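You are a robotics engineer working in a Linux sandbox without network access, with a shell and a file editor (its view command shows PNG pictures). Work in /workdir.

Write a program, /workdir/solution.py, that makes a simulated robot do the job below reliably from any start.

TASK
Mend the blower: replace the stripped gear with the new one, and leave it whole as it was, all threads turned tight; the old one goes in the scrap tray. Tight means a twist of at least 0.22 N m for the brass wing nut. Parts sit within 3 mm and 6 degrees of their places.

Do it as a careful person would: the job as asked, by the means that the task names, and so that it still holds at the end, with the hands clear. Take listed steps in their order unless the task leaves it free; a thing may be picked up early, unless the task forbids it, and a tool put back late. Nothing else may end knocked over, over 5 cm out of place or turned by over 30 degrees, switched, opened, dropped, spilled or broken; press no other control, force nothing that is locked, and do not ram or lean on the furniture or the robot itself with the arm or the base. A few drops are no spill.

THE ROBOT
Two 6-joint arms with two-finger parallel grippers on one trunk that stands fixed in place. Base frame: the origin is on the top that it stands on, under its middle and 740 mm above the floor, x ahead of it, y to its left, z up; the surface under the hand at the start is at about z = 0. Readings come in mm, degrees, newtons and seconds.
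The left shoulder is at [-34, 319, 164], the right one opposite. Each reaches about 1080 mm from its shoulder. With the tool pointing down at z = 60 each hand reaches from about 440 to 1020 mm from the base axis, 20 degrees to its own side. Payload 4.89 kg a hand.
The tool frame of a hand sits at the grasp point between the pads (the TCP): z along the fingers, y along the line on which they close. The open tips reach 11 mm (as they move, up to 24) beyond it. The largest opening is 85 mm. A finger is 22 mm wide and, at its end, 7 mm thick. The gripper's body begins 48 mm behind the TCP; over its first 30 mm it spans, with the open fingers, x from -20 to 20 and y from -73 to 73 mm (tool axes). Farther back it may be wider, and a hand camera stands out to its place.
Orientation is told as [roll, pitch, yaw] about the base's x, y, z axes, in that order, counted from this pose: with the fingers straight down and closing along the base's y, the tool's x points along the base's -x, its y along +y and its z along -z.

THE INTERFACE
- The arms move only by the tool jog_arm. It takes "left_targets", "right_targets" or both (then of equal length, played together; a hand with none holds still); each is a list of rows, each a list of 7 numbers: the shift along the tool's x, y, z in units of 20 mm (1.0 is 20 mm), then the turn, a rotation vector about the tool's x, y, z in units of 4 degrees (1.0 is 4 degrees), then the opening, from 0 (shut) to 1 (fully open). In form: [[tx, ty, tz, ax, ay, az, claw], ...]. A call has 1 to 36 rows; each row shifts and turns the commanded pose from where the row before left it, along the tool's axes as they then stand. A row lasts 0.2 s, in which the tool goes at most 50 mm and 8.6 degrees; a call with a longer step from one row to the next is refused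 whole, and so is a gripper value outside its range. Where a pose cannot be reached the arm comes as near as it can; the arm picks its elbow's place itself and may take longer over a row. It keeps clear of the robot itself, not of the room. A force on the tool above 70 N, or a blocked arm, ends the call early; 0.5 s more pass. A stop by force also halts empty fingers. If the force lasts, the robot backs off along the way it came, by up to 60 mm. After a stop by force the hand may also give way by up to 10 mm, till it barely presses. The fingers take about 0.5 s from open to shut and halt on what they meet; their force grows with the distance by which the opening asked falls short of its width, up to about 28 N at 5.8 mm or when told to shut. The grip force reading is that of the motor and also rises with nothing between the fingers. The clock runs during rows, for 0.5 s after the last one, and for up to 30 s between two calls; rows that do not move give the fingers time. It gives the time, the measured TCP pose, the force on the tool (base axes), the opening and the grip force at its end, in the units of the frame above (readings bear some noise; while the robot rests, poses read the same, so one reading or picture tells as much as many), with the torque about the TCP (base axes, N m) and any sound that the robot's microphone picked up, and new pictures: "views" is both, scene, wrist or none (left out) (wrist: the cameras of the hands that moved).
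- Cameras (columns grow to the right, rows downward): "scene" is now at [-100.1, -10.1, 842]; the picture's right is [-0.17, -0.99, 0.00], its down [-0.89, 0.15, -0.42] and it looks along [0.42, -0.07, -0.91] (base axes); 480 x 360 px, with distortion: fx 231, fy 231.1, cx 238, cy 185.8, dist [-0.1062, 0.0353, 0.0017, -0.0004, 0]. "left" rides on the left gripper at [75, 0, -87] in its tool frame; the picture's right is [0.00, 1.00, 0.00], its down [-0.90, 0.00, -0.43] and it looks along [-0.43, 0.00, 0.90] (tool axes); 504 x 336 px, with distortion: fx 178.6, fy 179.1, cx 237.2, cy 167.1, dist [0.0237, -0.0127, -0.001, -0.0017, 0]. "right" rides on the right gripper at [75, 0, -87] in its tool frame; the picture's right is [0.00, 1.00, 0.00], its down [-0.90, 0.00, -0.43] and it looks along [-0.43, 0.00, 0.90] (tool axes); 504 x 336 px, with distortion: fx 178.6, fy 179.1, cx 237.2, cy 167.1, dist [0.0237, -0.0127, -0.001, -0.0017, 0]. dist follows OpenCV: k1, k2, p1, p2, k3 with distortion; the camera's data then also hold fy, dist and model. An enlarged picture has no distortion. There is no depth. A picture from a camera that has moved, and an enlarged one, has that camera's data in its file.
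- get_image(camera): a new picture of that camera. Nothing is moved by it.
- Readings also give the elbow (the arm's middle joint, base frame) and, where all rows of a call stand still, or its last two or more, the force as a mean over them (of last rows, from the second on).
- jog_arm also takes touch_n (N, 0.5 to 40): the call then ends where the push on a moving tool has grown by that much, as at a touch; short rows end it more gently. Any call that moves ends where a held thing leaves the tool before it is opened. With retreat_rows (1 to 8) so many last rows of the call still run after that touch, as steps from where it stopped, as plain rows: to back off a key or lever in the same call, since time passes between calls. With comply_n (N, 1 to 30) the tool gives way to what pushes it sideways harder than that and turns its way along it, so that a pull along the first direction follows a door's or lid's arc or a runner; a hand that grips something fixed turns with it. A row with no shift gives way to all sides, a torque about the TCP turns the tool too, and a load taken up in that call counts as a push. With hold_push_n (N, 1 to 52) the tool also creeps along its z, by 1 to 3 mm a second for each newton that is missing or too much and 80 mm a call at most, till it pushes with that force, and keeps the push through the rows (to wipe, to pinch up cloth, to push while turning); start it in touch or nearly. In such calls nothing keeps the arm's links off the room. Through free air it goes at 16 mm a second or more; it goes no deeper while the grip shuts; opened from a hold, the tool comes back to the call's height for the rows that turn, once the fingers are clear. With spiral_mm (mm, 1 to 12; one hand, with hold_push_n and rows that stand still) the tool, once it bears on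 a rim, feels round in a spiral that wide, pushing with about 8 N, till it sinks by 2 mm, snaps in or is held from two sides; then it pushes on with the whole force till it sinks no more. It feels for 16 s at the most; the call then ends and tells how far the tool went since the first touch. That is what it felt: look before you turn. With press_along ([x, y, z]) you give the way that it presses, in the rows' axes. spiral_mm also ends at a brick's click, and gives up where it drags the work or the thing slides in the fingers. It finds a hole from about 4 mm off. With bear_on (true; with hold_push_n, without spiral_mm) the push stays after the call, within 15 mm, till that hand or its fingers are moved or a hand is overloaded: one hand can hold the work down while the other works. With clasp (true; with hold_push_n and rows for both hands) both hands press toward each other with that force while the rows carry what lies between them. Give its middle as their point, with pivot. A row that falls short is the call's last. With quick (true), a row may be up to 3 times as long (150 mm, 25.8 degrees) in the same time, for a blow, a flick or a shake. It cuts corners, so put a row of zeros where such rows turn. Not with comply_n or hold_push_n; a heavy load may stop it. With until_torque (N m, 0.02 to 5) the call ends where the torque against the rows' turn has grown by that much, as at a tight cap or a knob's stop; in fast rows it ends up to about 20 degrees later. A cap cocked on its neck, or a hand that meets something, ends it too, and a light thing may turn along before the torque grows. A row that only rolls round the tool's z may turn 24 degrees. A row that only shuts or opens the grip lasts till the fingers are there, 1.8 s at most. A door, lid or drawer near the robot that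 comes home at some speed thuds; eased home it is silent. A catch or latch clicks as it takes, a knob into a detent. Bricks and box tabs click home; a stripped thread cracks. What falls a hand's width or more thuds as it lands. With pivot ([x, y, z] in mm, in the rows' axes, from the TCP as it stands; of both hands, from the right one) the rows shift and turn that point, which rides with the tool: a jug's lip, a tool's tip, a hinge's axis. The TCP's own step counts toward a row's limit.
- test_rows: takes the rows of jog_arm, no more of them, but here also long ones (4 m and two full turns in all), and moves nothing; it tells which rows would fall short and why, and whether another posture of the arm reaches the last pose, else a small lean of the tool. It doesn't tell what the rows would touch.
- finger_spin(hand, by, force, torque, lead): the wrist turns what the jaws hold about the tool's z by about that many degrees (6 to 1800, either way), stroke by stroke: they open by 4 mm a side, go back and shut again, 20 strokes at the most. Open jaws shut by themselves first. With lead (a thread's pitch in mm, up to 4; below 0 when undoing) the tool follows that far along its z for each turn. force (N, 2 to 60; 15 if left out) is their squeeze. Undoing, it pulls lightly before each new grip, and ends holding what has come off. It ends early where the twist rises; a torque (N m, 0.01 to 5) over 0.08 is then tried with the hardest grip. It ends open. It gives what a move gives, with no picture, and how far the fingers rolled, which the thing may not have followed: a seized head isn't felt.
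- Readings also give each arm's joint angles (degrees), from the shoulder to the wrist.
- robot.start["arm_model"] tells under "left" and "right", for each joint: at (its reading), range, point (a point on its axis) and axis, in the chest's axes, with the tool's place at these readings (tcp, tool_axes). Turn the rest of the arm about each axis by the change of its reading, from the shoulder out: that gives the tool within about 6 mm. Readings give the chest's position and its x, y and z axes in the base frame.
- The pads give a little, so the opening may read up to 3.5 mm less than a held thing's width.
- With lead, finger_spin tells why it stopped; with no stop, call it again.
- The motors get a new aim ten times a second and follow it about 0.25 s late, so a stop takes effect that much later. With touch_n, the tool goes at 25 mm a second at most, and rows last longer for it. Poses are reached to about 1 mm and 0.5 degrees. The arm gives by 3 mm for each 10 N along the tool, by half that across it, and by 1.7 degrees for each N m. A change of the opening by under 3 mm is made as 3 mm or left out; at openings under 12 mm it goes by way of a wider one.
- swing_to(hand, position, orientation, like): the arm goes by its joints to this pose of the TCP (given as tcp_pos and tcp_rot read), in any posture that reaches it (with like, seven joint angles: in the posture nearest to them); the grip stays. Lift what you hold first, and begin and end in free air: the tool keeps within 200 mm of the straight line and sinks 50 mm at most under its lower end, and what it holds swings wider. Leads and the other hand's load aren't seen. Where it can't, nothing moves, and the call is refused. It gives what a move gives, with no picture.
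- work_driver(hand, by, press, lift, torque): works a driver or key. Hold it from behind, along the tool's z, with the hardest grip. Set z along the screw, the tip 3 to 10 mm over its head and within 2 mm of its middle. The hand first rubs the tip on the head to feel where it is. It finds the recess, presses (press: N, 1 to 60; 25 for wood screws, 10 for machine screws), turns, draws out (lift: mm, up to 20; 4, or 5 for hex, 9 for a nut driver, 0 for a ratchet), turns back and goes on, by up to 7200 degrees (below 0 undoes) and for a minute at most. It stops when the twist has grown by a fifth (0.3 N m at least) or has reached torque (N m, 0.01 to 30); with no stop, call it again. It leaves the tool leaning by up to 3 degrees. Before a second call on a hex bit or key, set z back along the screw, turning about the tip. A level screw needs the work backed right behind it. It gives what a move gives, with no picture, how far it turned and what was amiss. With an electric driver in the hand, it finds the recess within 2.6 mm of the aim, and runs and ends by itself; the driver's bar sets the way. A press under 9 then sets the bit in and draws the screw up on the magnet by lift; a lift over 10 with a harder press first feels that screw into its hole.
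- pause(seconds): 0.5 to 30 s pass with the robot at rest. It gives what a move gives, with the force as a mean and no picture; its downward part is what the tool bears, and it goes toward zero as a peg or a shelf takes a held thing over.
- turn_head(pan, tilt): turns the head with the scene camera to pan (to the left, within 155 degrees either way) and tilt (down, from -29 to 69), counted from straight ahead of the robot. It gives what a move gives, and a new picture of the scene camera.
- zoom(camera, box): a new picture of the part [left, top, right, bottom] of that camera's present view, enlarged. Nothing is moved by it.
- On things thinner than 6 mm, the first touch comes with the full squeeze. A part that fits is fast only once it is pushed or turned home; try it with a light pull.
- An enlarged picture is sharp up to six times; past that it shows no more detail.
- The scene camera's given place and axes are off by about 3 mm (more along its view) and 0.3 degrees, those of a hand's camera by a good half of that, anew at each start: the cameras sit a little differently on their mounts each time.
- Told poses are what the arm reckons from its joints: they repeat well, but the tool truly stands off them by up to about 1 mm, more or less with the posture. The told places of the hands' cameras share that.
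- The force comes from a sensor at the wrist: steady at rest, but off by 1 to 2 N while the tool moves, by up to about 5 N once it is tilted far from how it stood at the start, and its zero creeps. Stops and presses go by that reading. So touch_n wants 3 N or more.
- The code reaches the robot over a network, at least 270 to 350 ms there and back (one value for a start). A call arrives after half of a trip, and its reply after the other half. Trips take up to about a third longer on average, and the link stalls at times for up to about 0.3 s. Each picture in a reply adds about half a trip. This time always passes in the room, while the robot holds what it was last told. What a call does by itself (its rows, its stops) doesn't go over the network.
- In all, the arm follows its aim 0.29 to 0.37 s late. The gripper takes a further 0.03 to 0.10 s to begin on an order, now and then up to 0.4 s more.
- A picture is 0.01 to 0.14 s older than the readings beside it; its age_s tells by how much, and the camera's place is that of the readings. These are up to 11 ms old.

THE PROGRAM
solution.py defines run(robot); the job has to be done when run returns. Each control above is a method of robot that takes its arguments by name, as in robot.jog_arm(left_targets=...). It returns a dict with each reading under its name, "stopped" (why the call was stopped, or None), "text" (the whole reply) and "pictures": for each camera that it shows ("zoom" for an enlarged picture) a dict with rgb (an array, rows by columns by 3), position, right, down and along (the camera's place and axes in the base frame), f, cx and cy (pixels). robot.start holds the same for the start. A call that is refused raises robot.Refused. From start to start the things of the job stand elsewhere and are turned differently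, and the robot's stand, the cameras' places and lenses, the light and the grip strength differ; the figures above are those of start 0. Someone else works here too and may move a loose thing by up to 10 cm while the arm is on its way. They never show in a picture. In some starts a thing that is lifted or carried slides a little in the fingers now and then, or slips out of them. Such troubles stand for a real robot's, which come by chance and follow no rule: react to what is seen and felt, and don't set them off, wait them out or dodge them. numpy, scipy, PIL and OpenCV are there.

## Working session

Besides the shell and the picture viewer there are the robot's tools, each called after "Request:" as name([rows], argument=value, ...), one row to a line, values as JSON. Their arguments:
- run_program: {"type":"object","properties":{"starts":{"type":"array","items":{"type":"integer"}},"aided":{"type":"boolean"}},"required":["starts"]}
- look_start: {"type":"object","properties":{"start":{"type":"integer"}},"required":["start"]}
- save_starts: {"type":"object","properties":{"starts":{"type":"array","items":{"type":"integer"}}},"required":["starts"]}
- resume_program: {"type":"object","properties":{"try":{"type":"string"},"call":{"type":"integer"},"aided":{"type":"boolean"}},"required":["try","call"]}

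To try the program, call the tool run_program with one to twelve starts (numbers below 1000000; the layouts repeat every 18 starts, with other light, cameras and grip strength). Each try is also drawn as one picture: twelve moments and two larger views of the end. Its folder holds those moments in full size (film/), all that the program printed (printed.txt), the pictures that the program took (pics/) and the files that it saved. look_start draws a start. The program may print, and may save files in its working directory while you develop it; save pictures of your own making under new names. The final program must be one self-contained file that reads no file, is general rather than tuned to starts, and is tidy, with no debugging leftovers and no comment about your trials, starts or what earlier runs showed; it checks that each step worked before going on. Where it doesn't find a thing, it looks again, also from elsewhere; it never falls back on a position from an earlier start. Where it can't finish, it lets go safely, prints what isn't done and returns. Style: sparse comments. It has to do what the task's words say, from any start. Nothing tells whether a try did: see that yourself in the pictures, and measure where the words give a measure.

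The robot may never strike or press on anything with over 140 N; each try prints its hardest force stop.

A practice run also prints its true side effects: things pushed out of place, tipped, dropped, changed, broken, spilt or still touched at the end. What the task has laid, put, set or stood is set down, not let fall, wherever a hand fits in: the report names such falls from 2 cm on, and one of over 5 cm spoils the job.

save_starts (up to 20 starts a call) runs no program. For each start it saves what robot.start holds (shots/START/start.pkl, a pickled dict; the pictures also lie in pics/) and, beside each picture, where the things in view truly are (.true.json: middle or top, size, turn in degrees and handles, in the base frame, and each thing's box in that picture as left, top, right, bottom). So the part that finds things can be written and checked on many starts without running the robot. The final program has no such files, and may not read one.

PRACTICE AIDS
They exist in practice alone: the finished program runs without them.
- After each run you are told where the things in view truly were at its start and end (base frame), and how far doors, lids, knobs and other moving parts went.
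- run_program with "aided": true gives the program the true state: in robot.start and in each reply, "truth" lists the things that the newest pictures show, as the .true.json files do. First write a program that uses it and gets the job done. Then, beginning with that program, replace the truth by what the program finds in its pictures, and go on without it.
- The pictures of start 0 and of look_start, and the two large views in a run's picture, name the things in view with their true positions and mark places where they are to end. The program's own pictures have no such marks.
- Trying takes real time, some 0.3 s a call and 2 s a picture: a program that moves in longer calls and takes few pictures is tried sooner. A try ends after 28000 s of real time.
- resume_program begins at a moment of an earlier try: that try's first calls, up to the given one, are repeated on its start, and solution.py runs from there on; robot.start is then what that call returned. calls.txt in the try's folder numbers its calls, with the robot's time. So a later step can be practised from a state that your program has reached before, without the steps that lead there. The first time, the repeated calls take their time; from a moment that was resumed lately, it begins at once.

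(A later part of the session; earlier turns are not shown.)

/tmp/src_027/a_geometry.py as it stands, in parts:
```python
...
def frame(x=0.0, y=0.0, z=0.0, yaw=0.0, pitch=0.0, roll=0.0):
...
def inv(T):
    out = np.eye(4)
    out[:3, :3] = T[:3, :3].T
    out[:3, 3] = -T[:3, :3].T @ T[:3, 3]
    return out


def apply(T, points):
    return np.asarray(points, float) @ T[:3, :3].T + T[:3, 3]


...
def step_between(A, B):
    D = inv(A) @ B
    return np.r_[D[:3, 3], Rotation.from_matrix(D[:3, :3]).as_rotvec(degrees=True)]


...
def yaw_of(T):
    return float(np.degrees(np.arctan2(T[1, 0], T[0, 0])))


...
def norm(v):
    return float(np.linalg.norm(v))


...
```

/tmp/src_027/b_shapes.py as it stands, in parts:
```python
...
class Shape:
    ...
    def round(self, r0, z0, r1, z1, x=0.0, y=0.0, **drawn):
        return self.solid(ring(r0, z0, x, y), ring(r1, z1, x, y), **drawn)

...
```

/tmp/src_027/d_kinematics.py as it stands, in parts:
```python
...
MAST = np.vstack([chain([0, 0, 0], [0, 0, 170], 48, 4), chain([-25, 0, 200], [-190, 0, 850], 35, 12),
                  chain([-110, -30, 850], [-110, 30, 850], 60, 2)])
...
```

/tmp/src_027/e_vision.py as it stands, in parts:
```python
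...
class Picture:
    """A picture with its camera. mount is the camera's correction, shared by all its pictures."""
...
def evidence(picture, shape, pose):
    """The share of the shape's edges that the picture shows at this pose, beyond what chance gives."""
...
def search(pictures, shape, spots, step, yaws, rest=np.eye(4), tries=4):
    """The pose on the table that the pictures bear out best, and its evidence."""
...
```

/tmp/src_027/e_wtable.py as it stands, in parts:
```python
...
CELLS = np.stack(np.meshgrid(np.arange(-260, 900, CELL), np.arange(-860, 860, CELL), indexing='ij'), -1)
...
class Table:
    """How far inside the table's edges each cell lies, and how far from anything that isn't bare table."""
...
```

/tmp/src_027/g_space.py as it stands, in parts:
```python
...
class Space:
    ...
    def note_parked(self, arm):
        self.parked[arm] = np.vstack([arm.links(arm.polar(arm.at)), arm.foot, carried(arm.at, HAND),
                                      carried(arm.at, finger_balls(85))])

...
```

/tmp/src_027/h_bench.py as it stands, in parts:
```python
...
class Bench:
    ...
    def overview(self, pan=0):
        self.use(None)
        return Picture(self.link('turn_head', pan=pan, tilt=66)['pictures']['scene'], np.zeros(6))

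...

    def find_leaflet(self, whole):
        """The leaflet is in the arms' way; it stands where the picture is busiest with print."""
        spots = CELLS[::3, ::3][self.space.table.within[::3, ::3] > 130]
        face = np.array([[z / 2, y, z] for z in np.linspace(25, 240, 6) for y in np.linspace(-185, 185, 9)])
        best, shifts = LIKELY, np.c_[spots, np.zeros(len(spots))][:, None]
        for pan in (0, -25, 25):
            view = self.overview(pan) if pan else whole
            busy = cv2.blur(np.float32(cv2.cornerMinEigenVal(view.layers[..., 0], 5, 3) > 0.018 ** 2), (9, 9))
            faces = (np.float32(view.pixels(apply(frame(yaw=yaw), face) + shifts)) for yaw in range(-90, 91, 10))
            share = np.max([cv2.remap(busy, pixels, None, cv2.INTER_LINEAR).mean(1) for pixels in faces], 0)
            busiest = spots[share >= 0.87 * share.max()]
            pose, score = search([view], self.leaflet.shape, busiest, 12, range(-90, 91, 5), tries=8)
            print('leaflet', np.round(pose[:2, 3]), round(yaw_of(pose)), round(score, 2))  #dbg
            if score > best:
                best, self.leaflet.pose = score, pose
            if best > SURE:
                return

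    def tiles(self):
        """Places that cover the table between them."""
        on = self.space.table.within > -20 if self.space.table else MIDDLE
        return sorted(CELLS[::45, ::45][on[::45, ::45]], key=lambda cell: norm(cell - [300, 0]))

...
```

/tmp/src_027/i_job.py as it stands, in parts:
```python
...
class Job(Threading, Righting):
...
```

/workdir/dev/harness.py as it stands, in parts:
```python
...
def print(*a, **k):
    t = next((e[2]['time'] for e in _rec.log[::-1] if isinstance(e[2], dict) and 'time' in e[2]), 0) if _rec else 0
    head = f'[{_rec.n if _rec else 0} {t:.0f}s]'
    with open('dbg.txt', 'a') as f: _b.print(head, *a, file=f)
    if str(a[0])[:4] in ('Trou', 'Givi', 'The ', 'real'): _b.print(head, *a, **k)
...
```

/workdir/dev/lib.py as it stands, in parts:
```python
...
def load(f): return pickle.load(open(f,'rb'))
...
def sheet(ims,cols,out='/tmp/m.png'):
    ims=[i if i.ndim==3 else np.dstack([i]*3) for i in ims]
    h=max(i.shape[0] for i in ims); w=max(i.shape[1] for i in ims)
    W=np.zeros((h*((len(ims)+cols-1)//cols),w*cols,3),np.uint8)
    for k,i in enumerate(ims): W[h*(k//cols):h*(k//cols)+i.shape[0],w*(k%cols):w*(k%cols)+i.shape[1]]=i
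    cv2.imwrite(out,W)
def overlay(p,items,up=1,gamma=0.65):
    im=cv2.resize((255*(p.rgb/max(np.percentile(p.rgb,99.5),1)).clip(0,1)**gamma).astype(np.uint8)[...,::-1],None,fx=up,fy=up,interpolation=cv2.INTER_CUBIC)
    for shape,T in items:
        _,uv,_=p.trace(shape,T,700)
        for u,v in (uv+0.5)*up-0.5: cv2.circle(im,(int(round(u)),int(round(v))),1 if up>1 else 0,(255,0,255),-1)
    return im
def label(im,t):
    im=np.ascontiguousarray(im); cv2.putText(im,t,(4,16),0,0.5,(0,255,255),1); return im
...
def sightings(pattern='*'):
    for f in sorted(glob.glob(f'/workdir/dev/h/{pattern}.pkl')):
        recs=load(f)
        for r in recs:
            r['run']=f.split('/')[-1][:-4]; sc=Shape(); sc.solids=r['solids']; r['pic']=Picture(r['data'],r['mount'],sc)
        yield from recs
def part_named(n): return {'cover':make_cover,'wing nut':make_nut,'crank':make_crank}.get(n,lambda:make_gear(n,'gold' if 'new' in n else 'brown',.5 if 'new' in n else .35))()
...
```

```bash
cd /workdir/dev; cat > t_leaf3.py <<'E'
from lib import *
from multiprocessing import Pool
LAY=load('lay.pkl'); O=load('over.pkl')
def inflate(r):
    for p in (r.get('pictures') or {}).values():
        if 'png' in p: p['rgb']=cv2.imdecode(np.frombuffer(p.pop('png'),np.uint8),1)
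    return r
FACE = np.array([[z / 2, y, z] for z in np.linspace(25, 240, 6) for y in np.linspace(-185, 185, 9)])
def printed(view,busy,points):
    pixels=np.float32(view.pixels(points))
    a,b=pixels[:,0]-pixels[:,-1],pixels[:,8]-pixels[:,-9]
    return cv2.remap(busy,pixels,None,cv2.INTER_LINEAR).mean(1), np.abs(a[:,0]*b[:,1]-a[:,1]*b[:,0])/2
def one(k):
    o=O[k]; s=o['s']; r=inflate(o['rs'][1][1])
    class R:
        Refused=Exception
        start=inflate(o['start'])
    J=Job(R); J.link.readings=r
    for a in J.arms: J.space.note_parked(a)
    view=Picture(r['pictures']['scene'])
    t=Table(view,np.vstack([*J.space.parked.values(),MAST]))
    spots = CELLS[::3, ::3][t.within[::3, ::3] > 130]
    shifts=np.c_[spots, np.zeros(len(spots))][:, None]
    busy = cv2.blur(np.float32(cv2.cornerMinEigenVal(view.layers[..., 0], 5, 3) > 0.018 ** 2), (9, 9))
    t0=time.time()
    SA=np.array([printed(view,busy,apply(frame(yaw=yaw), FACE) + shifts) for yaw in range(-90, 91, 10)])
    L=LAY[s%18]['leaflet']; Ft=frame(*L['centre'][:2],0,L['yaw']+90)@frame(-96.5)
    near=np.linalg.norm(spots-Ft[:2,3],axis=1)<110
    txt=f'{s:4d}'
    for w in (SA[:,0],(SA[:,0]-.3)*np.sqrt(SA[:,1]),(SA[:,0]-.3)*SA[:,1]/100,(SA[:,0]-.4)*SA[:,1]/100):
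        w=w.max(0); txt+=f' {w[~near].max()/w[near].max():.2f}/{norm(spots[w.argmax()]-Ft[:2,3]):3.0f}'
    w=((SA[:,0]-.3)*np.sqrt(SA[:,1])).max(0)
    for _ in range(3):
        around=np.linalg.norm(spots-spots[w.argmax()],axis=1)
        pose,score=search([view],J.leaflet.shape,spots[around<60],12,range(-90,91,5),tries=4)
        sh,ar=printed(view,busy,apply(pose,FACE)[None])
        txt+=f' | {norm((pose-Ft)[:2,3]):4.0f} e{score:.2f} s{sh[0]:.2f}'
        w[around<120]=-1e9
    return txt+f' {time.time()-t0:.1f}'
if __name__=='__main__':
    with Pool(2) as p:
        for l in p.map(one,range(len(O))): print(l)
E
time OMP_NUM_THREADS=1 python t_leaf3.py > /tmp/leaf3.txt; sort -k3,3 -r /tmp/leaf3.txt | head -14; echo; awk '$7>25' /tmp/leaf3.txt; echo; python - <<'E'
import re
T=[];F=[]
for l in open('/tmp/leaf3.txt'):
    for d,e,s in re.findall(r'\| +(\d+) e(\S+) s(\S+)',l):
        (T if int(d)<30 else F).append((round(float(e)*float(s),3),float(e),float(s),int(d),l[:4]))
print(sorted(T)[:8]); print(sorted(F)[::-1][:12]); print(min(t[2] for t in T),max(t[3] for t in T))
E
```

```text
 211 0.99/ 93 0.88/ 56 0.83/ 54 0.81/ 54 |    9 e0.46 s0.68 |   77 e0.24 s0.62 |  112 e0.21 s0.57 1.5
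  34 0.99/ 92 0.91/ 57 0.90/ 41 0.86/ 57 |    8 e0.50 s0.83 |    8 e0.50 s0.83 |  110 e0.21 s0.45 1.6
  33 0.99/ 84 0.89/ 20 0.84/ 31 0.82/ 20 |    6 e0.56 s0.78 |  112 e0.21 s0.69 |   69 e0.27 s0.71 1.5
 235 0.96/ 75 0.88/ 40 0.81/ 40 0.79/ 40 |   11 e0.35 s0.77 |  177 e0.25 s0.68 |  108 e0.21 s0.57 1.5
   1 0.96/ 75 0.86/ 40 0.79/ 40 0.77/ 40 |   15 e0.35 s0.73 |  178 e0.25 s0.66 |  160 e0.19 s0.68 1.5
 247 0.93/ 73 0.82/ 73 0.81/ 73 0.75/ 73 |   13 e0.44 s0.66 |   78 e0.22 s0.56 |   13 e0.44 s0.66 1.3
 220 0.98/ 68 0.89/ 58 0.87/ 58 0.85/ 58 |   18 e0.47 s0.72 |  117 e0.21 s0.56 |  163 e0.20 s0.67 1.4
 238 0.97/ 67 0.93/ 67 0.92/ 23 0.91/ 23 |   22 e0.39 s0.70 |   52 e0.25 s0.68 |   12 e0.42 s0.72 1.4
 269 0.90/ 64 0.75/ 24 0.75/ 24 0.64/ 24 |    5 e0.36 s0.68 |  173 e0.23 s0.50 |  101 e0.16 s0.49 1.2
  35 0.91/ 64 0.77/ 34 0.77/ 34 0.67/ 34 |    9 e0.40 s0.71 |  163 e0.23 s0.54 |  138 e0.16 s0.51 1.4
 199 0.97/ 63 1.09/130 1.12/130 1.15/130 |  113 e0.21 s0.67 |    6 e0.40 s0.76 |  216 e0.19 s0.55 1.5
 219 0.99/ 60 0.88/ 60 0.88/ 51 0.84/ 60 |   10 e0.37 s0.69 |  100 e0.20 s0.59 |  121 e0.23 s0.58 1.5
 183 0.97/ 57 0.88/ 36 0.84/ 36 0.80/ 36 |    8 e0.38 s0.72 |  125 e0.18 s0.62 |  196 e0.16 s0.47 1.5
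   9 0.95/ 57 0.81/ 45 0.81/ 45 0.74/ 45 |    8 e0.45 s0.68 |  106 e0.23 s0.55 |  211 e0.21 s0.48 1.5

  12 0.96/ 46 0.88/ 34 0.92/ 35 0.87/ 34 |    6 e0.39 s0.74 |  113 e0.24 s0.64 |  130 e0.24 s0.40 1.5
   1 0.96/ 75 0.86/ 40 0.79/ 40 0.77/ 40 |   15 e0.35 s0.73 |  178 e0.25 s0.66 |  160 e0.19 s0.68 1.5
  11 0.98/ 37 0.86/ 37 0.84/ 37 0.76/ 37 |   12 e0.28 s0.78 |  169 e0.20 s0.73 |   92 e0.21 s0.73 1.6
  17 0.98/ 34 0.80/ 34 0.85/ 34 0.78/ 34 |   12 e0.39 s0.79 |  118 e0.15 s0.65 |  162 e0.15 s0.72 1.4
  27 0.99/ 45 0.84/ 45 0.84/ 45 0.78/ 45 |   14 e0.39 s0.78 |  163 e0.19 s0.72 |  148 e0.19 s0.61 1.3
   3 0.97/ 57 1.03/144 1.02/179 1.03/179 |  145 e0.24 s0.67 |   11 e0.39 s0.69 |  112 e0.18 s0.62 1.3
  33 0.99/ 84 0.89/ 20 0.84/ 31 0.82/ 20 |    6 e0.56 s0.78 |  112 e0.21 s0.69 |   69 e0.27 s0.71 1.5
  34 0.99/ 92 0.91/ 57 0.90/ 41 0.86/ 57 |    8 e0.50 s0.83 |    8 e0.50 s0.83 |  110 e0.21 s0.45 1.6
  65 0.98/ 29 0.80/ 24 0.84/ 35 0.74/ 24 |   12 e0.37 s0.86 |  175 e0.20 s0.79 |  201 e0.18 s0.76 1.3
 183 0.97/ 57 0.88/ 36 0.84/ 36 0.80/ 36 |    8 e0.38 s0.72 |  125 e0.18 s0.62 |  196 e0.16 s0.47 1.5
 199 0.97/ 63 1.09/130 1.12/130 1.15/130 |  113 e0.21 s0.67 |    6 e0.40 s0.76 |  216 e0.19 s0.55 1.5
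 203 1.00/ 53 0.78/ 53 0.77/ 53 0.70/ 53 |   10 e0.55 s0.63 |  204 e0.17 s0.28 |  110 e0.27 s0.48 1.3
 211 0.99/ 93 0.88/ 56 0.83/ 54 0.81/ 54 |    9 e0.46 s0.68 |   77 e0.24 s0.62 |  112 e0.21 s0.57 1.5
 215 0.91/ 40 0.78/ 40 0.85/ 30 0.72/ 40 |    7 e0.42 s0.74 |  533 e0.20 s0.30 |  107 e0.21 s0.62 1.4
   9 0.95/ 57 0.81/ 45 0.81/ 45 0.74/ 45 |    8 e0.45 s0.68 |  106 e0.23 s0.55 |  211 e0.21 s0.48 1.5
  22 0.98/ 55 0.92/ 46 0.91/ 46 0.89/ 46 |   14 e0.59 s0.71 |  121 e0.18 s0.62 |   63 e0.25 s0.61 1.4
  35 0.91/ 64 0.77/ 34 0.77/ 34 0.67/ 34 |    9 e0.40 s0.71 |  163 e0.23 s0.54 |  138 e0.16 s0.51 1.4
 217 1.01/227 1.01/261 1.10/238 1.07/271 |  210 e0.19 s0.76 |   10 e0.41 s0.83 |  205 e0.20 s0.81 1.5
 219 0.99/ 60 0.88/ 60 0.88/ 51 0.84/ 60 |   10 e0.37 s0.69 |  100 e0.20 s0.59 |  121 e0.23 s0.58 1.5
 220 0.98/ 68 0.89/ 58 0.87/ 58 0.85/ 58 |   18 e0.47 s0.72 |  117 e0.21 s0.56 |  163 e0.20 s0.67 1.4
 226 0.98/ 44 0.96/ 32 0.99/ 91 0.97/ 32 |   11 e0.43 s0.83 |  120 e0.18 s0.75 |  123 e0.24 s0.66 1.4
 227 0.95/ 29 0.77/ 29 0.74/ 29 0.65/ 29 |   11 e0.33 s0.76 |  126 e0.21 s0.54 |  177 e0.27 s0.61 1.4
 233 0.97/ 24 0.78/ 24 0.81/ 43 0.74/ 42 |    5 e0.38 s0.75 |  197 e0.14 s0.47 |   84 e0.21 s0.73 1.3
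 234 1.00/ 43 0.84/ 43 0.86/ 43 0.80/ 43 |   19 e0.43 s0.74 |  217 e0.17 s0.41 |  186 e0.18 s0.63 1.4
 235 0.96/ 75 0.88/ 40 0.81/ 40 0.79/ 40 |   11 e0.35 s0.77 |  177 e0.25 s0.68 |  108 e0.21 s0.57 1.5
 243 0.95/ 45 0.83/ 37 0.86/ 37 0.81/ 37 |   11 e0.44 s0.76 |  127 e0.17 s0.60 |  108 e0.21 s0.62 1.4
 245 0.97/ 29 0.82/ 29 0.86/ 29 0.72/ 29 |    3 e0.30 s0.80 |   86 e0.21 s0.78 |  210 e0.29 s0.67 1.5
 247 0.93/ 73 0.82/ 73 0.81/ 73 0.75/ 73 |   13 e0.44 s0.66 |   78 e0.22 s0.56 |   13 e0.44 s0.66 1.3
 260 1.16/486 1.03/558 0.91/ 45 0.92/ 45 |  566 e0.19 s0.32 |    8 e0.49 s0.67 |  396 e0.19 s0.35 1.5
 261 1.03/174 1.00/ 37 1.16/349 1.11/349 |   15 e0.47 s0.76 |  362 e0.16 s0.43 |  106 e0.29 s0.69 1.5
 264 0.97/ 36 0.87/ 24 0.92/ 40 0.86/ 24 |    9 e0.40 s0.76 |   63 e0.21 s0.72 |  253 e0.19 s0.44 1.4

[(0.218, 0.28, 0.78, 12, '  11'), (0.24, 0.3, 0.8, 3, ' 245'), (0.245, 0.36, 0.68, 5, ' 269'), (0.247, 0.33, 0.75, 4, ' 263'), (0.251, 0.33, 0.76, 11, ' 227'), (0.255, 0.37, 0.69, 10, ' 219'), (0.256, 0.35, 0.73, 15, '   1'), (0.262, 0.41, 0.64, 5, ' 262')]
[(0.2, 0.29, 0.69, 106, ' 261'), (0.198, 0.26, 0.76, 65, ' 240'), (0.194, 0.29, 0.67, 210, ' 245'), (0.194, 0.27, 0.72, 67, ' 240'), (0.192, 0.27, 0.71, 69, '  33'), (0.171, 0.28, 0.61, 96, ' 205'), (0.17, 0.25, 0.68, 177, ' 235'), (0.17, 0.25, 0.68, 52, ' 238'), (0.168, 0.25, 0.67, 100, ' 223'), (0.165, 0.28, 0.59, 129, ' 228'), (0.165, 0.27, 0.61, 177, ' 227'), (0.165, 0.25, 0.66, 178, '   1')]
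0.63 22
real	1m25.420s
user	2m37.192s
sys	0m7.967s
```

```bash
cd /workdir; python - <<'E'
import re
f='src/h_bench.py'; s=open(f).read()
a=s.index('    def find_leaflet(self, whole):'); b=s.index('    def tiles(self):')
new='''    def leaflets(self, view):
        """Poses at which the leaflet may stand, each with the evidence of its outline and of the print within."""
        spots = CELLS[::3, ::3][self.space.table.within[::3, ::3] > 130]
        face = np.array([[z / 2, y, z] for z in np.linspace(25, 240, 6) for y in np.linspace(-185, 185, 9)])
        busy = cv2.blur(np.float32(cv2.cornerMinEigenVal(view.layers[..., 0], 5, 3) > 0.018 ** 2), (9, 9))

        def printed(faces):
            """The share of each face that the picture shows busy with print, and the face's size there."""
            pixels = np.float32(view.pixels(faces))
            size = np.sqrt(np.abs(np.linalg.det(pixels[:, [0, 8]] - pixels[:, [-1, -9]])))
            return cv2.remap(busy, pixels, None, cv2.INTER_LINEAR).mean(1), size

        shifts = np.c_[spots, np.zeros(len(spots))][:, None]
        seen = (printed(apply(frame(yaw=yaw), face) + shifts) for yaw in range(-90, 91, 10))
        hopes = np.max([(share - 0.3) * size for share, size in seen], 0)
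        for _ in range(5):
            away = np.linalg.norm(spots - spots[hopes.argmax()], axis=1)
            hopes[away < 110] = -np.inf
            pose, score = search([view], self.leaflet.shape, spots[away < 75], 12, range(-90, 91, 5), tries=5)
            yield pose, score * printed(apply(pose, face)[None])[0][0]

    def find_leaflet(self, whole):
        """The leaflet, if there is one, is in the arms' way."""
        best = 0.13
        for pan in (0, -25, 25):
            for pose, score in self.leaflets(self.overview(pan) if pan else whole):
                print('leaflet', np.round(pose[:2, 3]), round(yaw_of(pose)), round(score, 2))  #dbg
                if score > best:
                    best, self.leaflet.pose = score, pose
            if best > 0.24:
                return

'''
open(f,'w').write(s[:a]+new+s[b:])
E
cd dev; cat > t_leaf4.py <<'E'
from lib import *
from multiprocessing import Pool
LAY=load('lay.pkl'); O=load(sys.argv[1] if len(sys.argv)>1 else 'over.pkl')
def inflate(r):
    for p in (r.get('pictures') or {}).values():
        if 'png' in p: p['rgb']=cv2.imdecode(np.frombuffer(p.pop('png'),np.uint8),1)
    return r
def one(k):
    o=O[k]; s=o['s']; r=inflate(o['rs'][1][1])
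    class R:
        Refused=Exception
        start=inflate(o['start'])
    J=Job(R); J.link.readings=r
    for a in J.arms: J.space.note_parked(a)
    view=Picture(r['pictures']['scene'])
    J.space.table=Table(view,np.vstack([*J.space.parked.values(),MAST]))
    L=LAY[s%18]['leaflet']; Ft=frame(*L['centre'][:2],0,L['yaw']+90)@frame(-96.5)
    t0=time.time(); F=[(sc,norm((p-Ft)[:2,3]),abs(step_between(Ft,p)[5])) for p,sc in J.leaflets(view)]
    b=max(F); false=max([f[0] for f in F if f[1]>35] or [0])
    return (round(false/b[0],2),s,round(b[0],2),round(b[1]),round(b[2],1),F.index(b),round(time.time()-t0,1))
if __name__=='__main__':
    with Pool(2) as p: R=p.map(one,range(len(O)))
    print(len(R),'worst ratio',sorted(R)[::-1][:8]); print('worst place',sorted(R,key=lambda r:-r[3])[:4]); print('lowest',sorted(R,key=lambda r:r[2])[:5]); print('rank',np.bincount([r[5] for r in R]))
E
OMP_NUM_THREADS=1 python t_leaf4.py
```

```text
79 worst ratio [(np.float64(0.86), 11, np.float64(0.22), 12, np.float64(0.3), 0, 2.3), (np.float64(0.8), 245, np.float64(0.24), 3, np.float64(1.4), 0, 2.5), (np.float64(0.71), 263, np.float64(0.24), 4, np.float64(0.7), 0, 2.5), (np.float64(0.68), 227, np.float64(0.25), 11, np.float64(0.3), 0, 2.5), (np.float64(0.67), 65, np.float64(0.31), 12, np.float64(0.6), 0, 2.1), (np.float64(0.64), 1, np.float64(0.26), 15, np.float64(1.0), 0, 2.3), (np.float64(0.63), 235, np.float64(0.27), 11, np.float64(0.1), 0, 2.4), (np.float64(0.61), 236, np.float64(0.3), 17, np.float64(1.2), 0, 2.3)]
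worst place [(np.float64(0.53), 234, np.float64(0.32), 20, np.float64(1.2), 0, 2.4), (np.float64(0.42), 258, np.float64(0.27), 20, np.float64(2.2), 0, 2.5), (np.float64(0.4), 13, np.float64(0.36), 19, np.float64(1.5), 0, 2.4), (np.float64(0.5), 232, np.float64(0.33), 19, np.float64(1.6), 2, 2.7)]
lowest [(np.float64(0.86), 11, np.float64(0.22), 12, np.float64(0.3), 0, 2.3), (np.float64(0.8), 245, np.float64(0.24), 3, np.float64(1.4), 0, 2.5), (np.float64(0.71), 263, np.float64(0.24), 4, np.float64(0.7), 0, 2.5), (np.float64(0.53), 219, np.float64(0.25), 10, np.float64(1.1), 1, 2.5), (np.float64(0.68), 227, np.float64(0.25), 11, np.float64(0.3), 0, 2.5)]
rank [61  8  4  4  2]
```

```bash
cd /workdir; echo 268; grep -n -B9 -A22 "nothing bears" runs/029_start268/dbg.txt | cut -d- -f2- | cut -c1-150 | grep -v " go " | head -32; echo 264;  grep -B4 -A8 "does not come off" runs/029_start264/dbg.txt | cut -c1-150| grep -v " go "
```

```text
268
[179 415s]   sight wing nut [-0.15 -0.07  0.03 -0.01  0.02 -0.02] 0.68
[183 422s]   sight wing nut [ 0.16 -0.35 -0.3  -0.1  -0.01 -0.02] 0.61
[189 434s]   gripped wing nut 41.5 [ 1.2  0.8 -0.2] [-0.1   0.15  0.03] [-0.18 -0.43 -0.27 -0.1   0.16  0.21]
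[191 436s]   held wing nut [-0.27  0.42  1.04 -1.1  -0.79 -0.08] 0.64 0 0 0 41.5
[194 441s]   held wing nut [ 0.47 -0.31  0.25 -1.93  0.08  2.06] 0.64 0 0 0 41.5
[195 441s]   sight blower [ 0.14  0.09  0.03  0.04 -0.04 -0.09] 0.52
[199 452s]   lowered wing nut 3.55 [ 0.4  0.8 -0.4] [-0.12  0.06  0.02] [-0.04  0.18 -3.57 -0.17  0.07  0.12]
[200 454s]   push 0 {} [ 0.1  1.7 10.1] None
105:[201 456s] Trouble: nothing bears the wing nut.
[205 472s]   laid wing nut -6.4
[217 493s]     ranks 0.47/0/0.0 0.08/105/0.0 0.19/180/0.0 0.43/4/0.0 0.27/19/0.5 0.25/19/0.6 0.43/4/0.0 0.43/4/0.0 0.25/19/0.6 0.43/4/0.0 0.27/19/0.5 
[217 493s] inspect wing nut [461.  20.   0.] 1 -> [460.  20.  11.] tilt 0 0.47
[217 493s] file wing nut seated False stands True free True [  79.  340. -110.   -0.    0.   94.]
[217 493s] choose wing nut blower ('left', 270, 0, 6)
[220 508s]   sight wing nut [-0.   -0.45 -0.31 -0.16  0.01 -0.22] 0.67
[222 513s]   sight wing nut [ 0.19 -0.19 -0.27 -0.08 -0.02 -0.04] 0.59
[224 518s]   gripped wing nut 41.5 [ 0.5  0.8 -0.2] [-0.11  0.06  0.03] [ 0.18 -0.59 -0.46  0.01  0.24 -0.32]
[226 521s]   held wing nut [-0.79  0.48  7.15  1.3   0.09 -4.06] 0.45 5 -5 8 41.5
[229 527s]   held wing nut [ 1.05  0.69 -0.82  1.22 -1.06  0.63] 0.52 5 -5 8 41.5
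[230 527s]   sight blower [-0.28 -0.47 -0.04 -0.03  0.01  0.05] 0.56
[234 540s]   lowered wing nut 0.4 [ 1.  -0.1  0.6] [-0.14  0.05  0.03] [ 0.3   0.78 -0.36 -0.36 -0.3  -0.21]
[237 544s]   sight blower [ 0.19  0.02 -0.05 -0.03 -0.06 -0.08] 0.52
[238 544s]   on blower wing nut [ 0.03 -0.18 -0.41 -1.08 -0.41 -2.66] 0.74
[238 544s] choose wing nut None ('left', 270, 0, 6)
264
[112 272s] choose stripped gear scrap tray ('left', 0, 0, 15)
[115 280s]   sight blower [-0.09 -0.09  0.21 -0.01  0.14  0.02] 0.37
[119 290s]   gripped stripped gear 24.2 [2.4 1.5 1.1] [-0.01  0.    0.01] [-0.29 -0.18 -0.12 -0.09  0.14 -0.2 ]
[120 293s] Trouble: the stripped gear does not come off.
[132 316s]     ranks 0.00/0/4.4 0.00/90/3.5 0.00/132/4.4 0.00/180/4.3 0.26/0/0.0 0.26/0/0.0 0.26/0/0.0 0.26/0/0.0 0.31/180/0.9 0.25/0/0.0 0.25/0/0.0 0
[132 316s] inspect stripped gear [ 214. -166.    0.] 14 -> [ 207. -154.   66.] tilt 0 0.26
[132 316s] file stripped gear seated True stands False free False [-0.  0. -0. -0. -0. 62.]
[132 316s] choose stripped gear scrap tray ('left', 300, 0, 16)
```

```bash
cd /workdir; awk '/\[(9[0-9]|1[0-6][0-9]) /' runs/029_start261/dbg.txt | grep -vE " go |ranks|sight|stroke|pull" | cut -c1-150 | head -24; echo ...; awk '/\[(3[7-9][0-9]|[45][0-9][0-9]) /' runs/029_start261/dbg.txt | grep -vE " go |ranks|sight" | cut -c1-165
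```

```text
[92 218s]   held wing nut [ 0.02 -0.05  1.53 -0.01 -0.22  0.8 ] 0.64 0 0 0 41.6
[94 223s] Trouble: the right hand did not arrive: stopped in row 12 (right hand): the held thing left the tool; the commanded pose is now the measured
[95 227s] Trouble: the wing nut has slipped out.
[107 249s] inspect wing nut [259.  50.   0.] 65 -> [260.  50.   8.] tilt 102 0.35
[113 274s] inspect wing nut [300.  -0.   0.] 0 -> [326.   6.  11.] tilt 180 0.05
[122 303s] inspect wing nut [ 272. -262.    0.] 264 -> [ 240. -232.   64.] tilt 91 0.14
[122 303s] file wing nut seated False stands False free True [-194. -243.  -99.  -80.   71.  -47.]
[122 303s] pinch wing nut right [-37.5   0. ] 40 13 hope 19 grip 21 cost 48
[128 328s]   pinched wing nut 40.2 0.0 [-2.9 -1.1  0.3] [-0.25  0.87  1.07 -0.16  0.1  -0.08]
[128 328s] Trouble: the wing nut is not where it was.
[140 349s] inspect wing nut [265.  65.   0.] 74 -> [264.  64.   8.] tilt 103 0.34
[146 373s] inspect wing nut [300.  -0.   0.] 0 -> [318.   5.  11.] tilt 180 0.07
[155 402s] inspect wing nut [ 273. -262.    0.] 263 -> [ 239. -230.   74.] tilt 114 0.21
[155 402s] file wing nut seated False stands False free True [-206. -250.  -99.  -93.   56.  -55.]
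[155 402s] pinch wing nut right [-37.5   0. ] 41 13 hope 22 grip 22 cost 52
[160 425s]   pinched wing nut 40.6 41.6 [-2.4 -1.4  3. ] [-0.3   0.22  0.36 -0.26 -0.1  -0.08]
[164 439s]   laid wing nut 7.4
...
[377 952s]   gripped crank 19.8 [ 0.2 -0.2  0.7] [0.01 0.04 0.05] [ 0.12  0.23 -1.23 -0.09  0.3  -0.06]
[378 954s] Trouble: the crank has slipped out.
[390 979s] inspect crank [433. -87.   0.] 39 -> [478. -88.  11.] tilt 90 0.38
[390 979s] file crank seated False stands False free True [-345.   -9. -113.  -89.   13.  -12.]
[390 979s] pinch crank left [37.5  0. ] 22 13 hope 21 grip 1 cost 24
[394 1009s]   pinched crank 22.1 22.1 [1.9 0.4 1.1] [ 0.57  0.33  0.7  -0.08 -0.1  -0.16]
[398 1025s]   laid crank 0.5
[410 1044s] inspect crank [421. -78.   0.] 2 -> [440. -41.  28.] tilt 5 0.44
[410 1044s] file crank seated False stands True free True [-345.  -65. -123.   -1.    5.   17.]
[410 1044s] choose crank blower ('left', 0, 0, 6)
[419 1076s]   gripped crank 19.8 [0.  0.2 0.5] [0.02 0.   0.03] [-0.21 -0.17  0.14  0.1   0.24 -0.17]
[421 1079s]   held crank [-0.55 -0.05  0.41  0.06 -0.22 -0.19] 0.69 0 0 0 19.8
[424 1083s]   held crank [-5.24 -0.    7.69 -0.08  2.4  -0.46] 0.42 5 -5 8 19.8
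[429 1095s]   lowered crank 7.62 [0.4 0.4 0.4] [-0.05  0.02  0.04] [-0.78  0.47 -7.59  0.02  0.04 -0.23]
[430 1097s]   push 0 {} [-0.2  1.2  6.3] None
[431 1098s]   lowered crank 7.62 [0.3 0.7 1.3] [-0.04 -0.03  0.04] [-0.64  0.61 -7.6  -0.08 -0.06 -0.13]
[432 1107s]   push 0 {'spiral_mm': 3} [-0.4  1.4  0.6] stopped in row 3 (left hand): it sank and bears again, or is held from two sides; the commanded pose is now th
[433 1108s] Trouble: nothing bears the crank.
[437 1124s]   laid crank -8.7
[449 1144s] inspect crank [473. -59.   0.] 4 -> [436. -38.  28.] tilt 5 0.46
[449 1144s] file crank seated False stands True free True [-289.  -99. -123.   -5.    4.  105.]
[449 1144s] choose crank blower ('left', 0, 0, 3)
[456 1172s]   gripped crank 19.8 [0.6 0.3 0.3] [-0.04  0.09  0.05] [ 0.07 -0.24 -0.04  0.35  0.23 -0.11]
[458 1174s]   held crank [ 0.05  0.02 -0.51  0.05 -0.78 -0.4 ] 0.71 0 0 0 19.8
[461 1179s]   held crank [-4.45  0.27  4.75 -0.22  5.1  -0.11] 0.4 5 -5 8 19.8
[465 1189s]   lowered crank 11.9 [0.5 0.1 0.6] [0.   0.   0.03] [ -0.37  -0.49 -11.9    0.23   0.07  -0.17]
[466 1191s]   push 0 {} [-0.6  1.9  6.4] None
[467 1192s]   lowered crank 11.9 [0.7 0.7 0.5] [-0.03  0.01  0.03] [ -0.3   -0.42 -11.91   0.04   0.07  -0.07]
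[468 1198s]   push 0 {'spiral_mm': 3} [ 0.3 -0.1  0.1] stopped in row 3 (left hand): it sank and bears again, or is held from two sides; the commanded pose is now th
[469 1200s]   lowered crank -4.4 [ 0.3 -0.2  0.1] [0.01 0.03 0.03] [-2.72  0.36  4.62 -0.16 -0.43 -0.07]
[473 1210s] Trouble: the crank has slipped out.
[485 1233s] inspect crank [473. -51.   0.] 11 -> [432. -47.  16.] tilt 65 0.21
[491 1259s] inspect crank [ 449. -107.    0.] 54 -> [414. -84.  10.] tilt 90 0.4
[491 1259s] file crank seated False stands False free True [-267.  -89. -114.   58.   84.   84.]
[491 1259s] pinch crank left [45.  0.] 23 13 hope 14 grip 15 cost 31
[495 1289s]   pinched crank 22.9 22.1 [ 0.8 -0.3  1.6] [ 0.43  0.04 -0.26  0.08 -0.1  -0.28]
[499 1305s]   laid crank 2.8
[511 1324s] inspect crank [459.  -1.   0.] 4 -> [430. -32.  28.] tilt 5 0.58
[511 1324s] file crank seated False stands True free True [-256.  -63. -124.    8.    0. -178.]
[511 1324s] choose crank blower ('left', 0, 0, 6)
[521 1356s]   gripped crank 19.8 [-0.4  0.1  0.1] [0.01 0.   0.03] [-0.05  0.37 -0.31 -0.23 -0.06 -0.38]
[523 1359s]   held crank [-0.17 -0.01  0.59  0.11 -0.03  0.01] 0.67 0 0 0 19.8
[526 1366s]   held crank [-1.25  0.53  1.25 -0.19  1.58  0.13] 0.42 5 -5 8 19.8
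[530 1377s]   lowered crank -1.94 [-0.1 -0.4  0.3] [-0.02  0.    0.03] [-0.87  0.08  1.97 -0.25 -0.21  0.14]
[534 1381s]   on blower crank [-0.    0.07 -0.89  0.32  1.83  0.24] 0.63
[534 1381s] The blower is mended.
[536 1388s] real 2135 cpu 246
```

```bash
cd /workdir; python - <<'E'
import glob,re,numpy as np
n=0
for f in sorted(glob.glob('runs/0[12]*/dbg.txt')):
    if int(f[5:8])<15: continue
    L=open(f).read().splitlines()
    for i,l in enumerate(L):
        m=re.match(r'\[(\d+) \d+s\] +held (.*?) \[(.*?)\] (\S+) ',l)
        if not m: continue
        n+=1
        v=np.array(m[3].split(),float)
        if np.linalg.norm(v[:3])>2.5 or abs(v[3:]).max()>4:
            nxt=next((x for x in L[i+1:] if re.search('held|lowered|laid|in tray|Trouble',x)),'')
            nxt=re.sub(r'^\[.*?\] +','',nxt)
            print(f[5:17],m[1],m[2],np.round(v,1).tolist(),m[4],'=>',nxt[:62])
print(n)
E
cat dev/harvest.py
```

```text
015_start183 86 wing nut [0.2, -0.4, 0.9, 0.0, -1.2, -4.8] 0.71 => held wing nut [-0.23 -0.    0.25 -0.03  0.15 -0.03] 0.69 0 0 0
015_start189 187 cover [-0.2, -0.1, 7.1, -0.2, 0.6, -0.1] 0.73 => lowered cover -0.27 [ 0.  -0.3 -2. ] [ 0.07 -0.05  0.02] [-0.1
015_start194 147 new gear [0.5, 0.5, -0.8, 0.4, -0.3, 6.9] 0.49 => held new gear [ 0.12  0.13 -0.01  0.24 -0.14  0.01] 0.44 0 0 0
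016_start195 111 cover [-0.1, -0.0, 4.3, 0.1, -0.2, 0.1] 0.67 => laid cover -0.1
016_start199 108 cover [0.1, -0.0, 6.8, 0.0, -0.4, 0.1] 0.65 => laid cover 0.4
016_start202 93 wing nut [-0.2, -0.6, 7.1, 1.9, -1.7, -0.7] 0.65 => held wing nut [-0.24 -0.2  -0.03  1.5   0.75 -4.06] 0.41 5 -5 
016_start202 96 wing nut [-0.2, -0.2, -0.0, 1.5, 0.8, -4.1] 0.41 => laid wing nut -0.0
016_start202 130 stripped gear [2.1, -0.8, -1.6, 0.3, -3.5, -0.2] 0.24 => held stripped gear [-2.21 -0.3   1.5  -0.27  2.73  0.38] 0.36 
016_start202 133 stripped gear [-2.2, -0.3, 1.5, -0.3, 2.7, 0.4] 0.36 => in tray 0.1
016_start204 156 new gear [0.0, -0.1, 2.7, -0.0, -0.0, 2.8] 0.51 => lowered new gear 0.18 [ 0.   0.1 -2.5] [ 0.04 -0.09 -0.02] [ 0
016_start208 87 wing nut [0.7, 0.3, -0.2, 0.4, -2.6, -6.4] 0.68 => held wing nut [-0.27 -0.05  0.29 -0.14  0.24 -0.23] 0.58 0 0 0
016_start208 189 cover [-0.2, -0.0, 3.4, -0.0, 0.5, -0.1] 0.67 => lowered cover 1.2 [ 0.4 -0.4 -2.1] [0.08 0.05 0.02] [-0.21  0.
016_start211 31 crank [2.5, -0.7, 3.4, -0.2, 4.4, 0.4] 0.51 => held crank [-1.28  0.59 -4.62 -0.04 -2.98 -0.38] 0.56 0 0 0 19
016_start211 34 crank [-1.3, 0.6, -4.6, -0.0, -3.0, -0.4] 0.56 => laid crank 0.8
017_start11/ 89 wing nut [0.3, 0.4, 0.5, 0.4, -1.2, -4.3] 0.62 => Trouble drop wing nut [-39. -17. 197.] -> [-39. -17.  97.]
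017_start12/ 173 new gear [-0.5, 0.0, 0.2, -0.0, -0.3, 6.6] 0.55 => 
017_start2/d 120 cover [-0.1, -0.0, 7.2, 0.1, 0.5, -0.0] 0.7 => laid cover -0.0
017_start3/d 33 crank [-0.7, 0.7, 7.4, -0.2, 2.2, -0.0] 0.56 => Trouble drop crank [ 94.  13. 226.] -> [56. -0. 97.]
017_start6/d 125 cover [-0.8, -0.8, 3.1, 0.0, 0.2, 0.0] 0.75 => held cover [ 0.09 -0.02 -0.21  0.03 -0.08 -0.04] 0.7 0 0 0 26.
018_start14/ 48 crank [-0.4, -0.1, 5.7, 0.2, 0.7, -0.3] 0.59 => laid crank -0.2
018_start4/d 160 new gear [0.1, -0.0, 3.2, 0.1, -0.2, -7.4] 0.54 => Trouble DROP new gear [-0.  0. 99.]
019_start2/d 36 crank [1.5, 0.4, 0.1, 0.4, -4.8, -0.3] 0.59 => laid crank 1.4
019_start2/d 86 wing nut [0.0, -0.1, 3.2, -0.1, 0.0, 0.4] 0.61 => laid wing nut -1.2
019_start2/d 475 crank [1.5, -0.1, 0.4, 0.1, -4.7, 0.3] 0.54 => lowered crank 0.34 [ 2.8  1.2 -0.5] [0.1  0.15 0.03] [-1.07  0
019_start22/ 97 wing nut [1.3, -0.8, 1.0, 0.0, -4.7, 2.2] 0.62 => held wing nut [-0.29  0.01  0.38 -0.02  0.09  0.19] 0.58 0 0 0
019_start22/ 118 cover [-1.0, -0.8, 3.5, 0.3, -0.1, 0.1] 0.68 => Trouble DROP cover [  56. -133.  205.]
019_start22/ 240 new gear [0.2, -0.1, -0.2, -0.1, 0.1, 6.3] 0.48 => lowered new gear 10.16 [ 1.1  0.4 -1.6] [0.01 0.05 0.03] [  0.
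019_start25/ 475 cover [0.4, -0.0, 2.6, -0.1, -0.4, -0.1] 0.67 => lowered cover 0.84 [ 1.   0.3 -2.1] [-0.11  0.13  0.01] [ 0.74
019_start35/ 89 wing nut [1.6, 0.3, 0.5, 0.6, -4.1, -5.0] 0.55 => held wing nut [ 0.09 -0.02 -0.13 -0.12 -0.03  0.  ] 0.6 0 0 0 
019_start4/d 89 wing nut [-1.0, 1.2, 1.2, 0.2, 0.5, -4.3] 0.67 => Trouble DROP wing nut [-201.  120.  100.]
019_start4/d 218 new gear [-0.0, -0.1, 0.2, -0.1, 0.0, 5.8] 0.55 => lowered new gear 23.01 [ 0.3  0.2 -1.5] [-0.02  0.07  0.01] [ 
019_start4/d 253 cover [-0.2, -0.0, 6.4, 0.1, 0.7, 0.0] 0.78 => lowered cover 41.85 [-0.9 -0.7 -1.3] [ 0.03 -0.11 -0.03] [ -1.
019_start7/d 248 new gear [0.6, -0.1, 0.2, -0.6, -0.4, -6.4] 0.52 => held new gear [ 0.01 -0.12 -0.06 -0.29  0.2  -0.2 ] 0.53 0 0 0
019_start9/d 140 wing nut [-2.4, 0.2, 0.8, 0.1, 0.0, -0.2] 0.57 => held wing nut [ 0.02  0.05  0.13  0.11 -0.27  0.04] 0.61 0 0 0
020_start220 83 wing nut [0.0, -0.2, 0.0, 0.2, -1.0, -4.6] 0.61 => held wing nut [-0.21  0.04  0.26  0.06  0.11  0.11] 0.54 5 -5 
020_start220 147 new gear [-0.2, -0.0, 0.3, 0.2, -0.1, -7.0] 0.56 => held new gear [ 0.03 -0.01 -0.04 -0.04  0.21 -0.04] 0.54 0 0 0
020_start227 169 new gear [-0.8, 0.2, 0.6, -0.0, -0.5, 6.3] 0.54 => held new gear [ 0.04  0.1  -0.15  0.17  0.28  0.01] 0.55 0 0 0
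020_start228 86 wing nut [0.5, 0.5, -0.4, 0.1, -1.1, -4.2] 0.71 => held wing nut [-0.17 -0.16  1.81 -0.75  0.55  3.75] 0.72 0 0 0
020_start228 130 stripped gear [-0.2, 0.0, 1.5, 0.0, 0.2, -6.8] 0.4 => in tray 1.0
021_start220 83 wing nut [0.0, -0.2, 0.0, 0.2, -1.0, -4.6] 0.61 => held wing nut [-0.21  0.04  0.26  0.06  0.11  0.11] 0.54 5 -5 
021_start220 147 new gear [-0.2, -0.0, 0.3, 0.2, -0.1, -7.0] 0.56 => held new gear [ 0.03 -0.01 -0.04 -0.04  0.21 -0.04] 0.54 0 0 0
022_start220 83 wing nut [0.0, -0.2, 0.0, 0.2, -1.0, -4.6] 0.61 => held wing nut [-0.21  0.04  0.26  0.06  0.11  0.11] 0.54 5 -5 
022_start220 147 new gear [-0.2, -0.0, 0.3, 0.2, -0.1, -7.0] 0.56 => held new gear [ 0.03 -0.01 -0.04 -0.04  0.21 -0.04] 0.54 0 0 0
023_start234 173 cover [1.9, -0.0, 0.5, -0.1, -4.2, 0.1] 0.73 => lowered cover 1.08 [-0.1 -0.2 -0.2] [ 0.26  0.09 -0.01] [ 0.77
023_start235 218 new gear [0.2, 0.5, -0.6, -0.1, -0.5, -7.0] 0.55 => held new gear [ 0.19  0.09 -0.41  0.18  0.26  0.04] 0.54 0 0 0
023_start236 149 new gear [-0.3, -0.2, -0.6, 0.6, 0.6, -7.2] 0.57 => held new gear [ 0.24  0.18 -0.18  0.28 -0.3   0.03] 0.57 0 0 0
023_start237 37 crank [-1.6, -0.0, 2.4, 0.0, 0.7, 0.2] 0.73 => laid crank -1.0
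023_start238 176 new gear [0.1, 0.2, 1.0, 0.2, -0.5, -6.6] 0.51 => held new gear [ 0.2  -0.07 -0.43 -0.1   0.36 -0.06] 0.47 0 0 0
023_start244 85 wing nut [0.5, -0.2, 1.0, 0.2, -0.9, -5.5] 0.67 => held wing nut [-0.05 -0.01  0.1  -0.06 -0.11  0.05] 0.64 0 0 0
023_start245 118 cover [1.7, -0.1, 0.8, -0.2, -4.9, -0.1] 0.77 => laid cover 2.2
023_start245 159 new gear [-0.2, -0.1, 3.2, -0.1, 0.3, 7.2] 0.52 => lowered new gear 1.42 [ 0.1 -0.1 -1.3] [ 0.03 -0.01 -0.03] [ 0
024_start220 83 wing nut [0.0, -0.2, 0.0, 0.2, -1.0, -4.6] 0.61 => held wing nut [-0.21  0.04  0.26  0.06  0.11  0.11] 0.54 5 -5 
024_start220 147 new gear [-0.2, -0.0, 0.3, 0.2, -0.1, -7.0] 0.56 => held new gear [ 0.03 -0.01 -0.04 -0.04  0.21 -0.04] 0.54 0 0 0
028_start247 184 cover [-1.6, 0.0, 0.8, 0.0, 4.6, 0.1] 0.58 => lowered cover 16.29 [-0.7 -4.6 -3.9] [-0.08 -0.03  0.04] [ -0.
028_start254 281 crank [1.7, 0.4, -2.4, 0.2, -0.6, 0.4] 0.54 => held crank [-0.07  0.18  0.07  0.06 -0.05 -0.17] 0.53 5 -5 8 2
029_start261 255 new gear [-1.4, -0.1, 1.1, -0.1, 1.4, -7.5] 0.42 => held new gear [ 1.34  0.08  3.04 -0.04 -1.39 -0.45] 0.44 0 0 0
029_start261 258 new gear [1.3, 0.1, 3.0, -0.0, -1.4, -0.4] 0.44 => lowered new gear 0.31 [ 0.4 -0.5 -1.9] [0.08 0.05 0.04] [-0.6 
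029_start261 424 crank [-5.2, -0.0, 7.7, -0.1, 2.4, -0.5] 0.42 => lowered crank 7.62 [0.4 0.4 0.4] [-0.05  0.02  0.04] [-0.78  0
029_start261 461 crank [-4.4, 0.3, 4.8, -0.2, 5.1, -0.1] 0.4 => lowered crank 11.9 [0.5 0.1 0.6] [0.   0.   0.03] [ -0.37  -0.
029_start264 191 new gear [-0.0, 0.0, 3.1, 0.0, -0.2, 0.5] 0.51 => lowered new gear -0.35 [ 0.7 -0.6 -1.2] [-0.04  0.    0.03] [ 
029_start266 89 wing nut [0.0, 0.3, 3.1, 0.4, -0.8, -1.1] 0.61 => held wing nut [-0.25  0.13  0.45  0.27  0.01  0.42] 0.61 0 0 0
029_start266 139 stripped gear [2.0, 0.1, -1.5, -0.0, -2.7, -0.0] 0.23 => held stripped gear [-1.29 -0.01  0.64 -0.03  2.2  -0.08] 0.33 
029_start266 161 new gear [0.4, 0.2, 0.0, -0.0, -0.2, 6.1] 0.4 => lowered new gear 1.76 [ 1.5  0.6 -2.1] [ 0.01 -0.05 -0.01] [ 0
029_start268 33 crank [-2.1, 0.5, 1.4, -0.3, 0.8, -0.1] 0.68 => held crank [-1.72  0.16  0.06 -0.04  4.53  0.16] 0.66 0 0 0 19
029_start268 36 crank [-1.7, 0.2, 0.1, -0.0, 4.5, 0.2] 0.66 => laid crank -0.9
029_start268 226 wing nut [-0.8, 0.5, 7.2, 1.3, 0.1, -4.1] 0.45 => held wing nut [ 1.05  0.69 -0.82  1.22 -1.06  0.63] 0.52 5 -5 
029_start269 85 wing nut [1.3, 0.2, 0.7, 0.3, -3.1, -4.1] 0.61 => held wing nut [-0.05  0.03  0.07  0.    0.01  0.12] 0.62 0 0 0
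1220
"""harvest.py RUN... : replay logs with their own solution.py and keep what each sighting worked on."""
import sys, os, pickle, glob, io, contextlib, numpy as np
for d in sys.argv[1:]:
    d=os.path.basename(d.rstrip('/')); os.makedirs('/tmp/h',exist_ok=True); os.chdir('/tmp/h')
    src=open(f'/workdir/runs/{d}/solution.py').read()
    G={}; exec(src,G); G['REPLAY']=(f'/workdir/runs/{d}/log.pkl',10**6)
    out=[]; B=G['Bench']; last={}
    look=B.look
    def look2(self,thing,pose,margin):
        p=look(self,thing,pose,margin); last['p']=p; last['mount']=p.mount.copy(); return p
    B.look=look2
    def wrapit(name):
        f=getattr(B,name)
        def g(self,*a,**k):
            thing=a[0] if a else self.held
            rec=dict(kind=name,name=thing.name,arm=self.arm.name,args=a[1:],prior=thing.pose.copy() if thing.pose is not None else None,calibrated=self.arm.calibrated,
                     parts={p.name:l.copy() for p,l in self.blower.parts.items()},held=self.held and self.held.name,
                     hold=None if self.arm.hold is None else self.arm.hold.copy(),bracket=self.arm.bracket,blower=self.blower.pose.copy(),gap=self.arm.gap)
            try: return f(self,*a,**k)
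            finally:
                p=last['p']; n=G['_rec'].n
                rec.update(n=n,data=G['_rec'].log[n][2]['pictures']['zoom'].copy(),mount=last['mount'],solids=p.screen.solids,pose=thing.pose.copy(),hold2=None if self.arm.hold is None else self.arm.hold.copy())
                out.append(rec)
        setattr(B,name,g)
    for n in ('sight','sight_on_blower','sight_held'): wrapit(n)
    class R:
        class Refused(Exception): pass
        start=None
    with contextlib.redirect_stdout(io.StringIO()): G['run'](R)
    pickle.dump(out,open(f'/workdir/dev/h/{d}.pkl','wb')); print(d,len(out))
```

```bash
cd /workdir; export OMP_NUM_THREADS=1; (ls -d runs/029_* runs/028_* runs/023_* | while read d; do [ -f $d/log.pkl ] && echo $d; done | xargs -P2 -n1 python dev/harvest.py 2>&1 | tr '\n' ';')
```

```text
Still running in the background as job /tmp/bash_jobs.1000/09459fb72919 (pid 11728).
```

```bash
cd /workdir; cat /tmp/bash_jobs.1000/09459fb72919/stdout; cat > /tmp/h261.py <<'E'
import sys; sys.path.insert(0,'/workdir/dev')
from lib import *
ims=[]
for r in sightings('029_start261'):
    if r['kind']=='sight_held' and r['n'] in (424,461,526):
        p=r['pic']; part=part_named(r['name']); tool=p.told@inv(r['bracket'])
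        for h,t in ((None,'plain'),(r['hold'],'old'),(r['hold2'],'new')):
            ims.append(label(overlay(p,[(part.shape,tool@h)] if h is not None else [],1)[:,110:400],f"{r['n']} {t} "+(f"{evidence(p,part.shape,tool@h):.2f}" if h is not None else '')))
sheet(ims,5)
E
python /tmp/h261.py
```

```text
023_start234 54;023_start236 54;023_start235 64;023_start237 57;023_start239 57;023_start238 60;023_start240 57;023_start241 62;023_start242 54;023_start243 57;023_start244 62;023_start245 54;028_start254 52;028_start247 59;029_start258 57;029_start259 62;029_start260 101;029_start262 62;029_start261 67;029_start263 54;029_start265 57;029_start264 58;029_start266 59;029_start268 59;029_start269 54;
```

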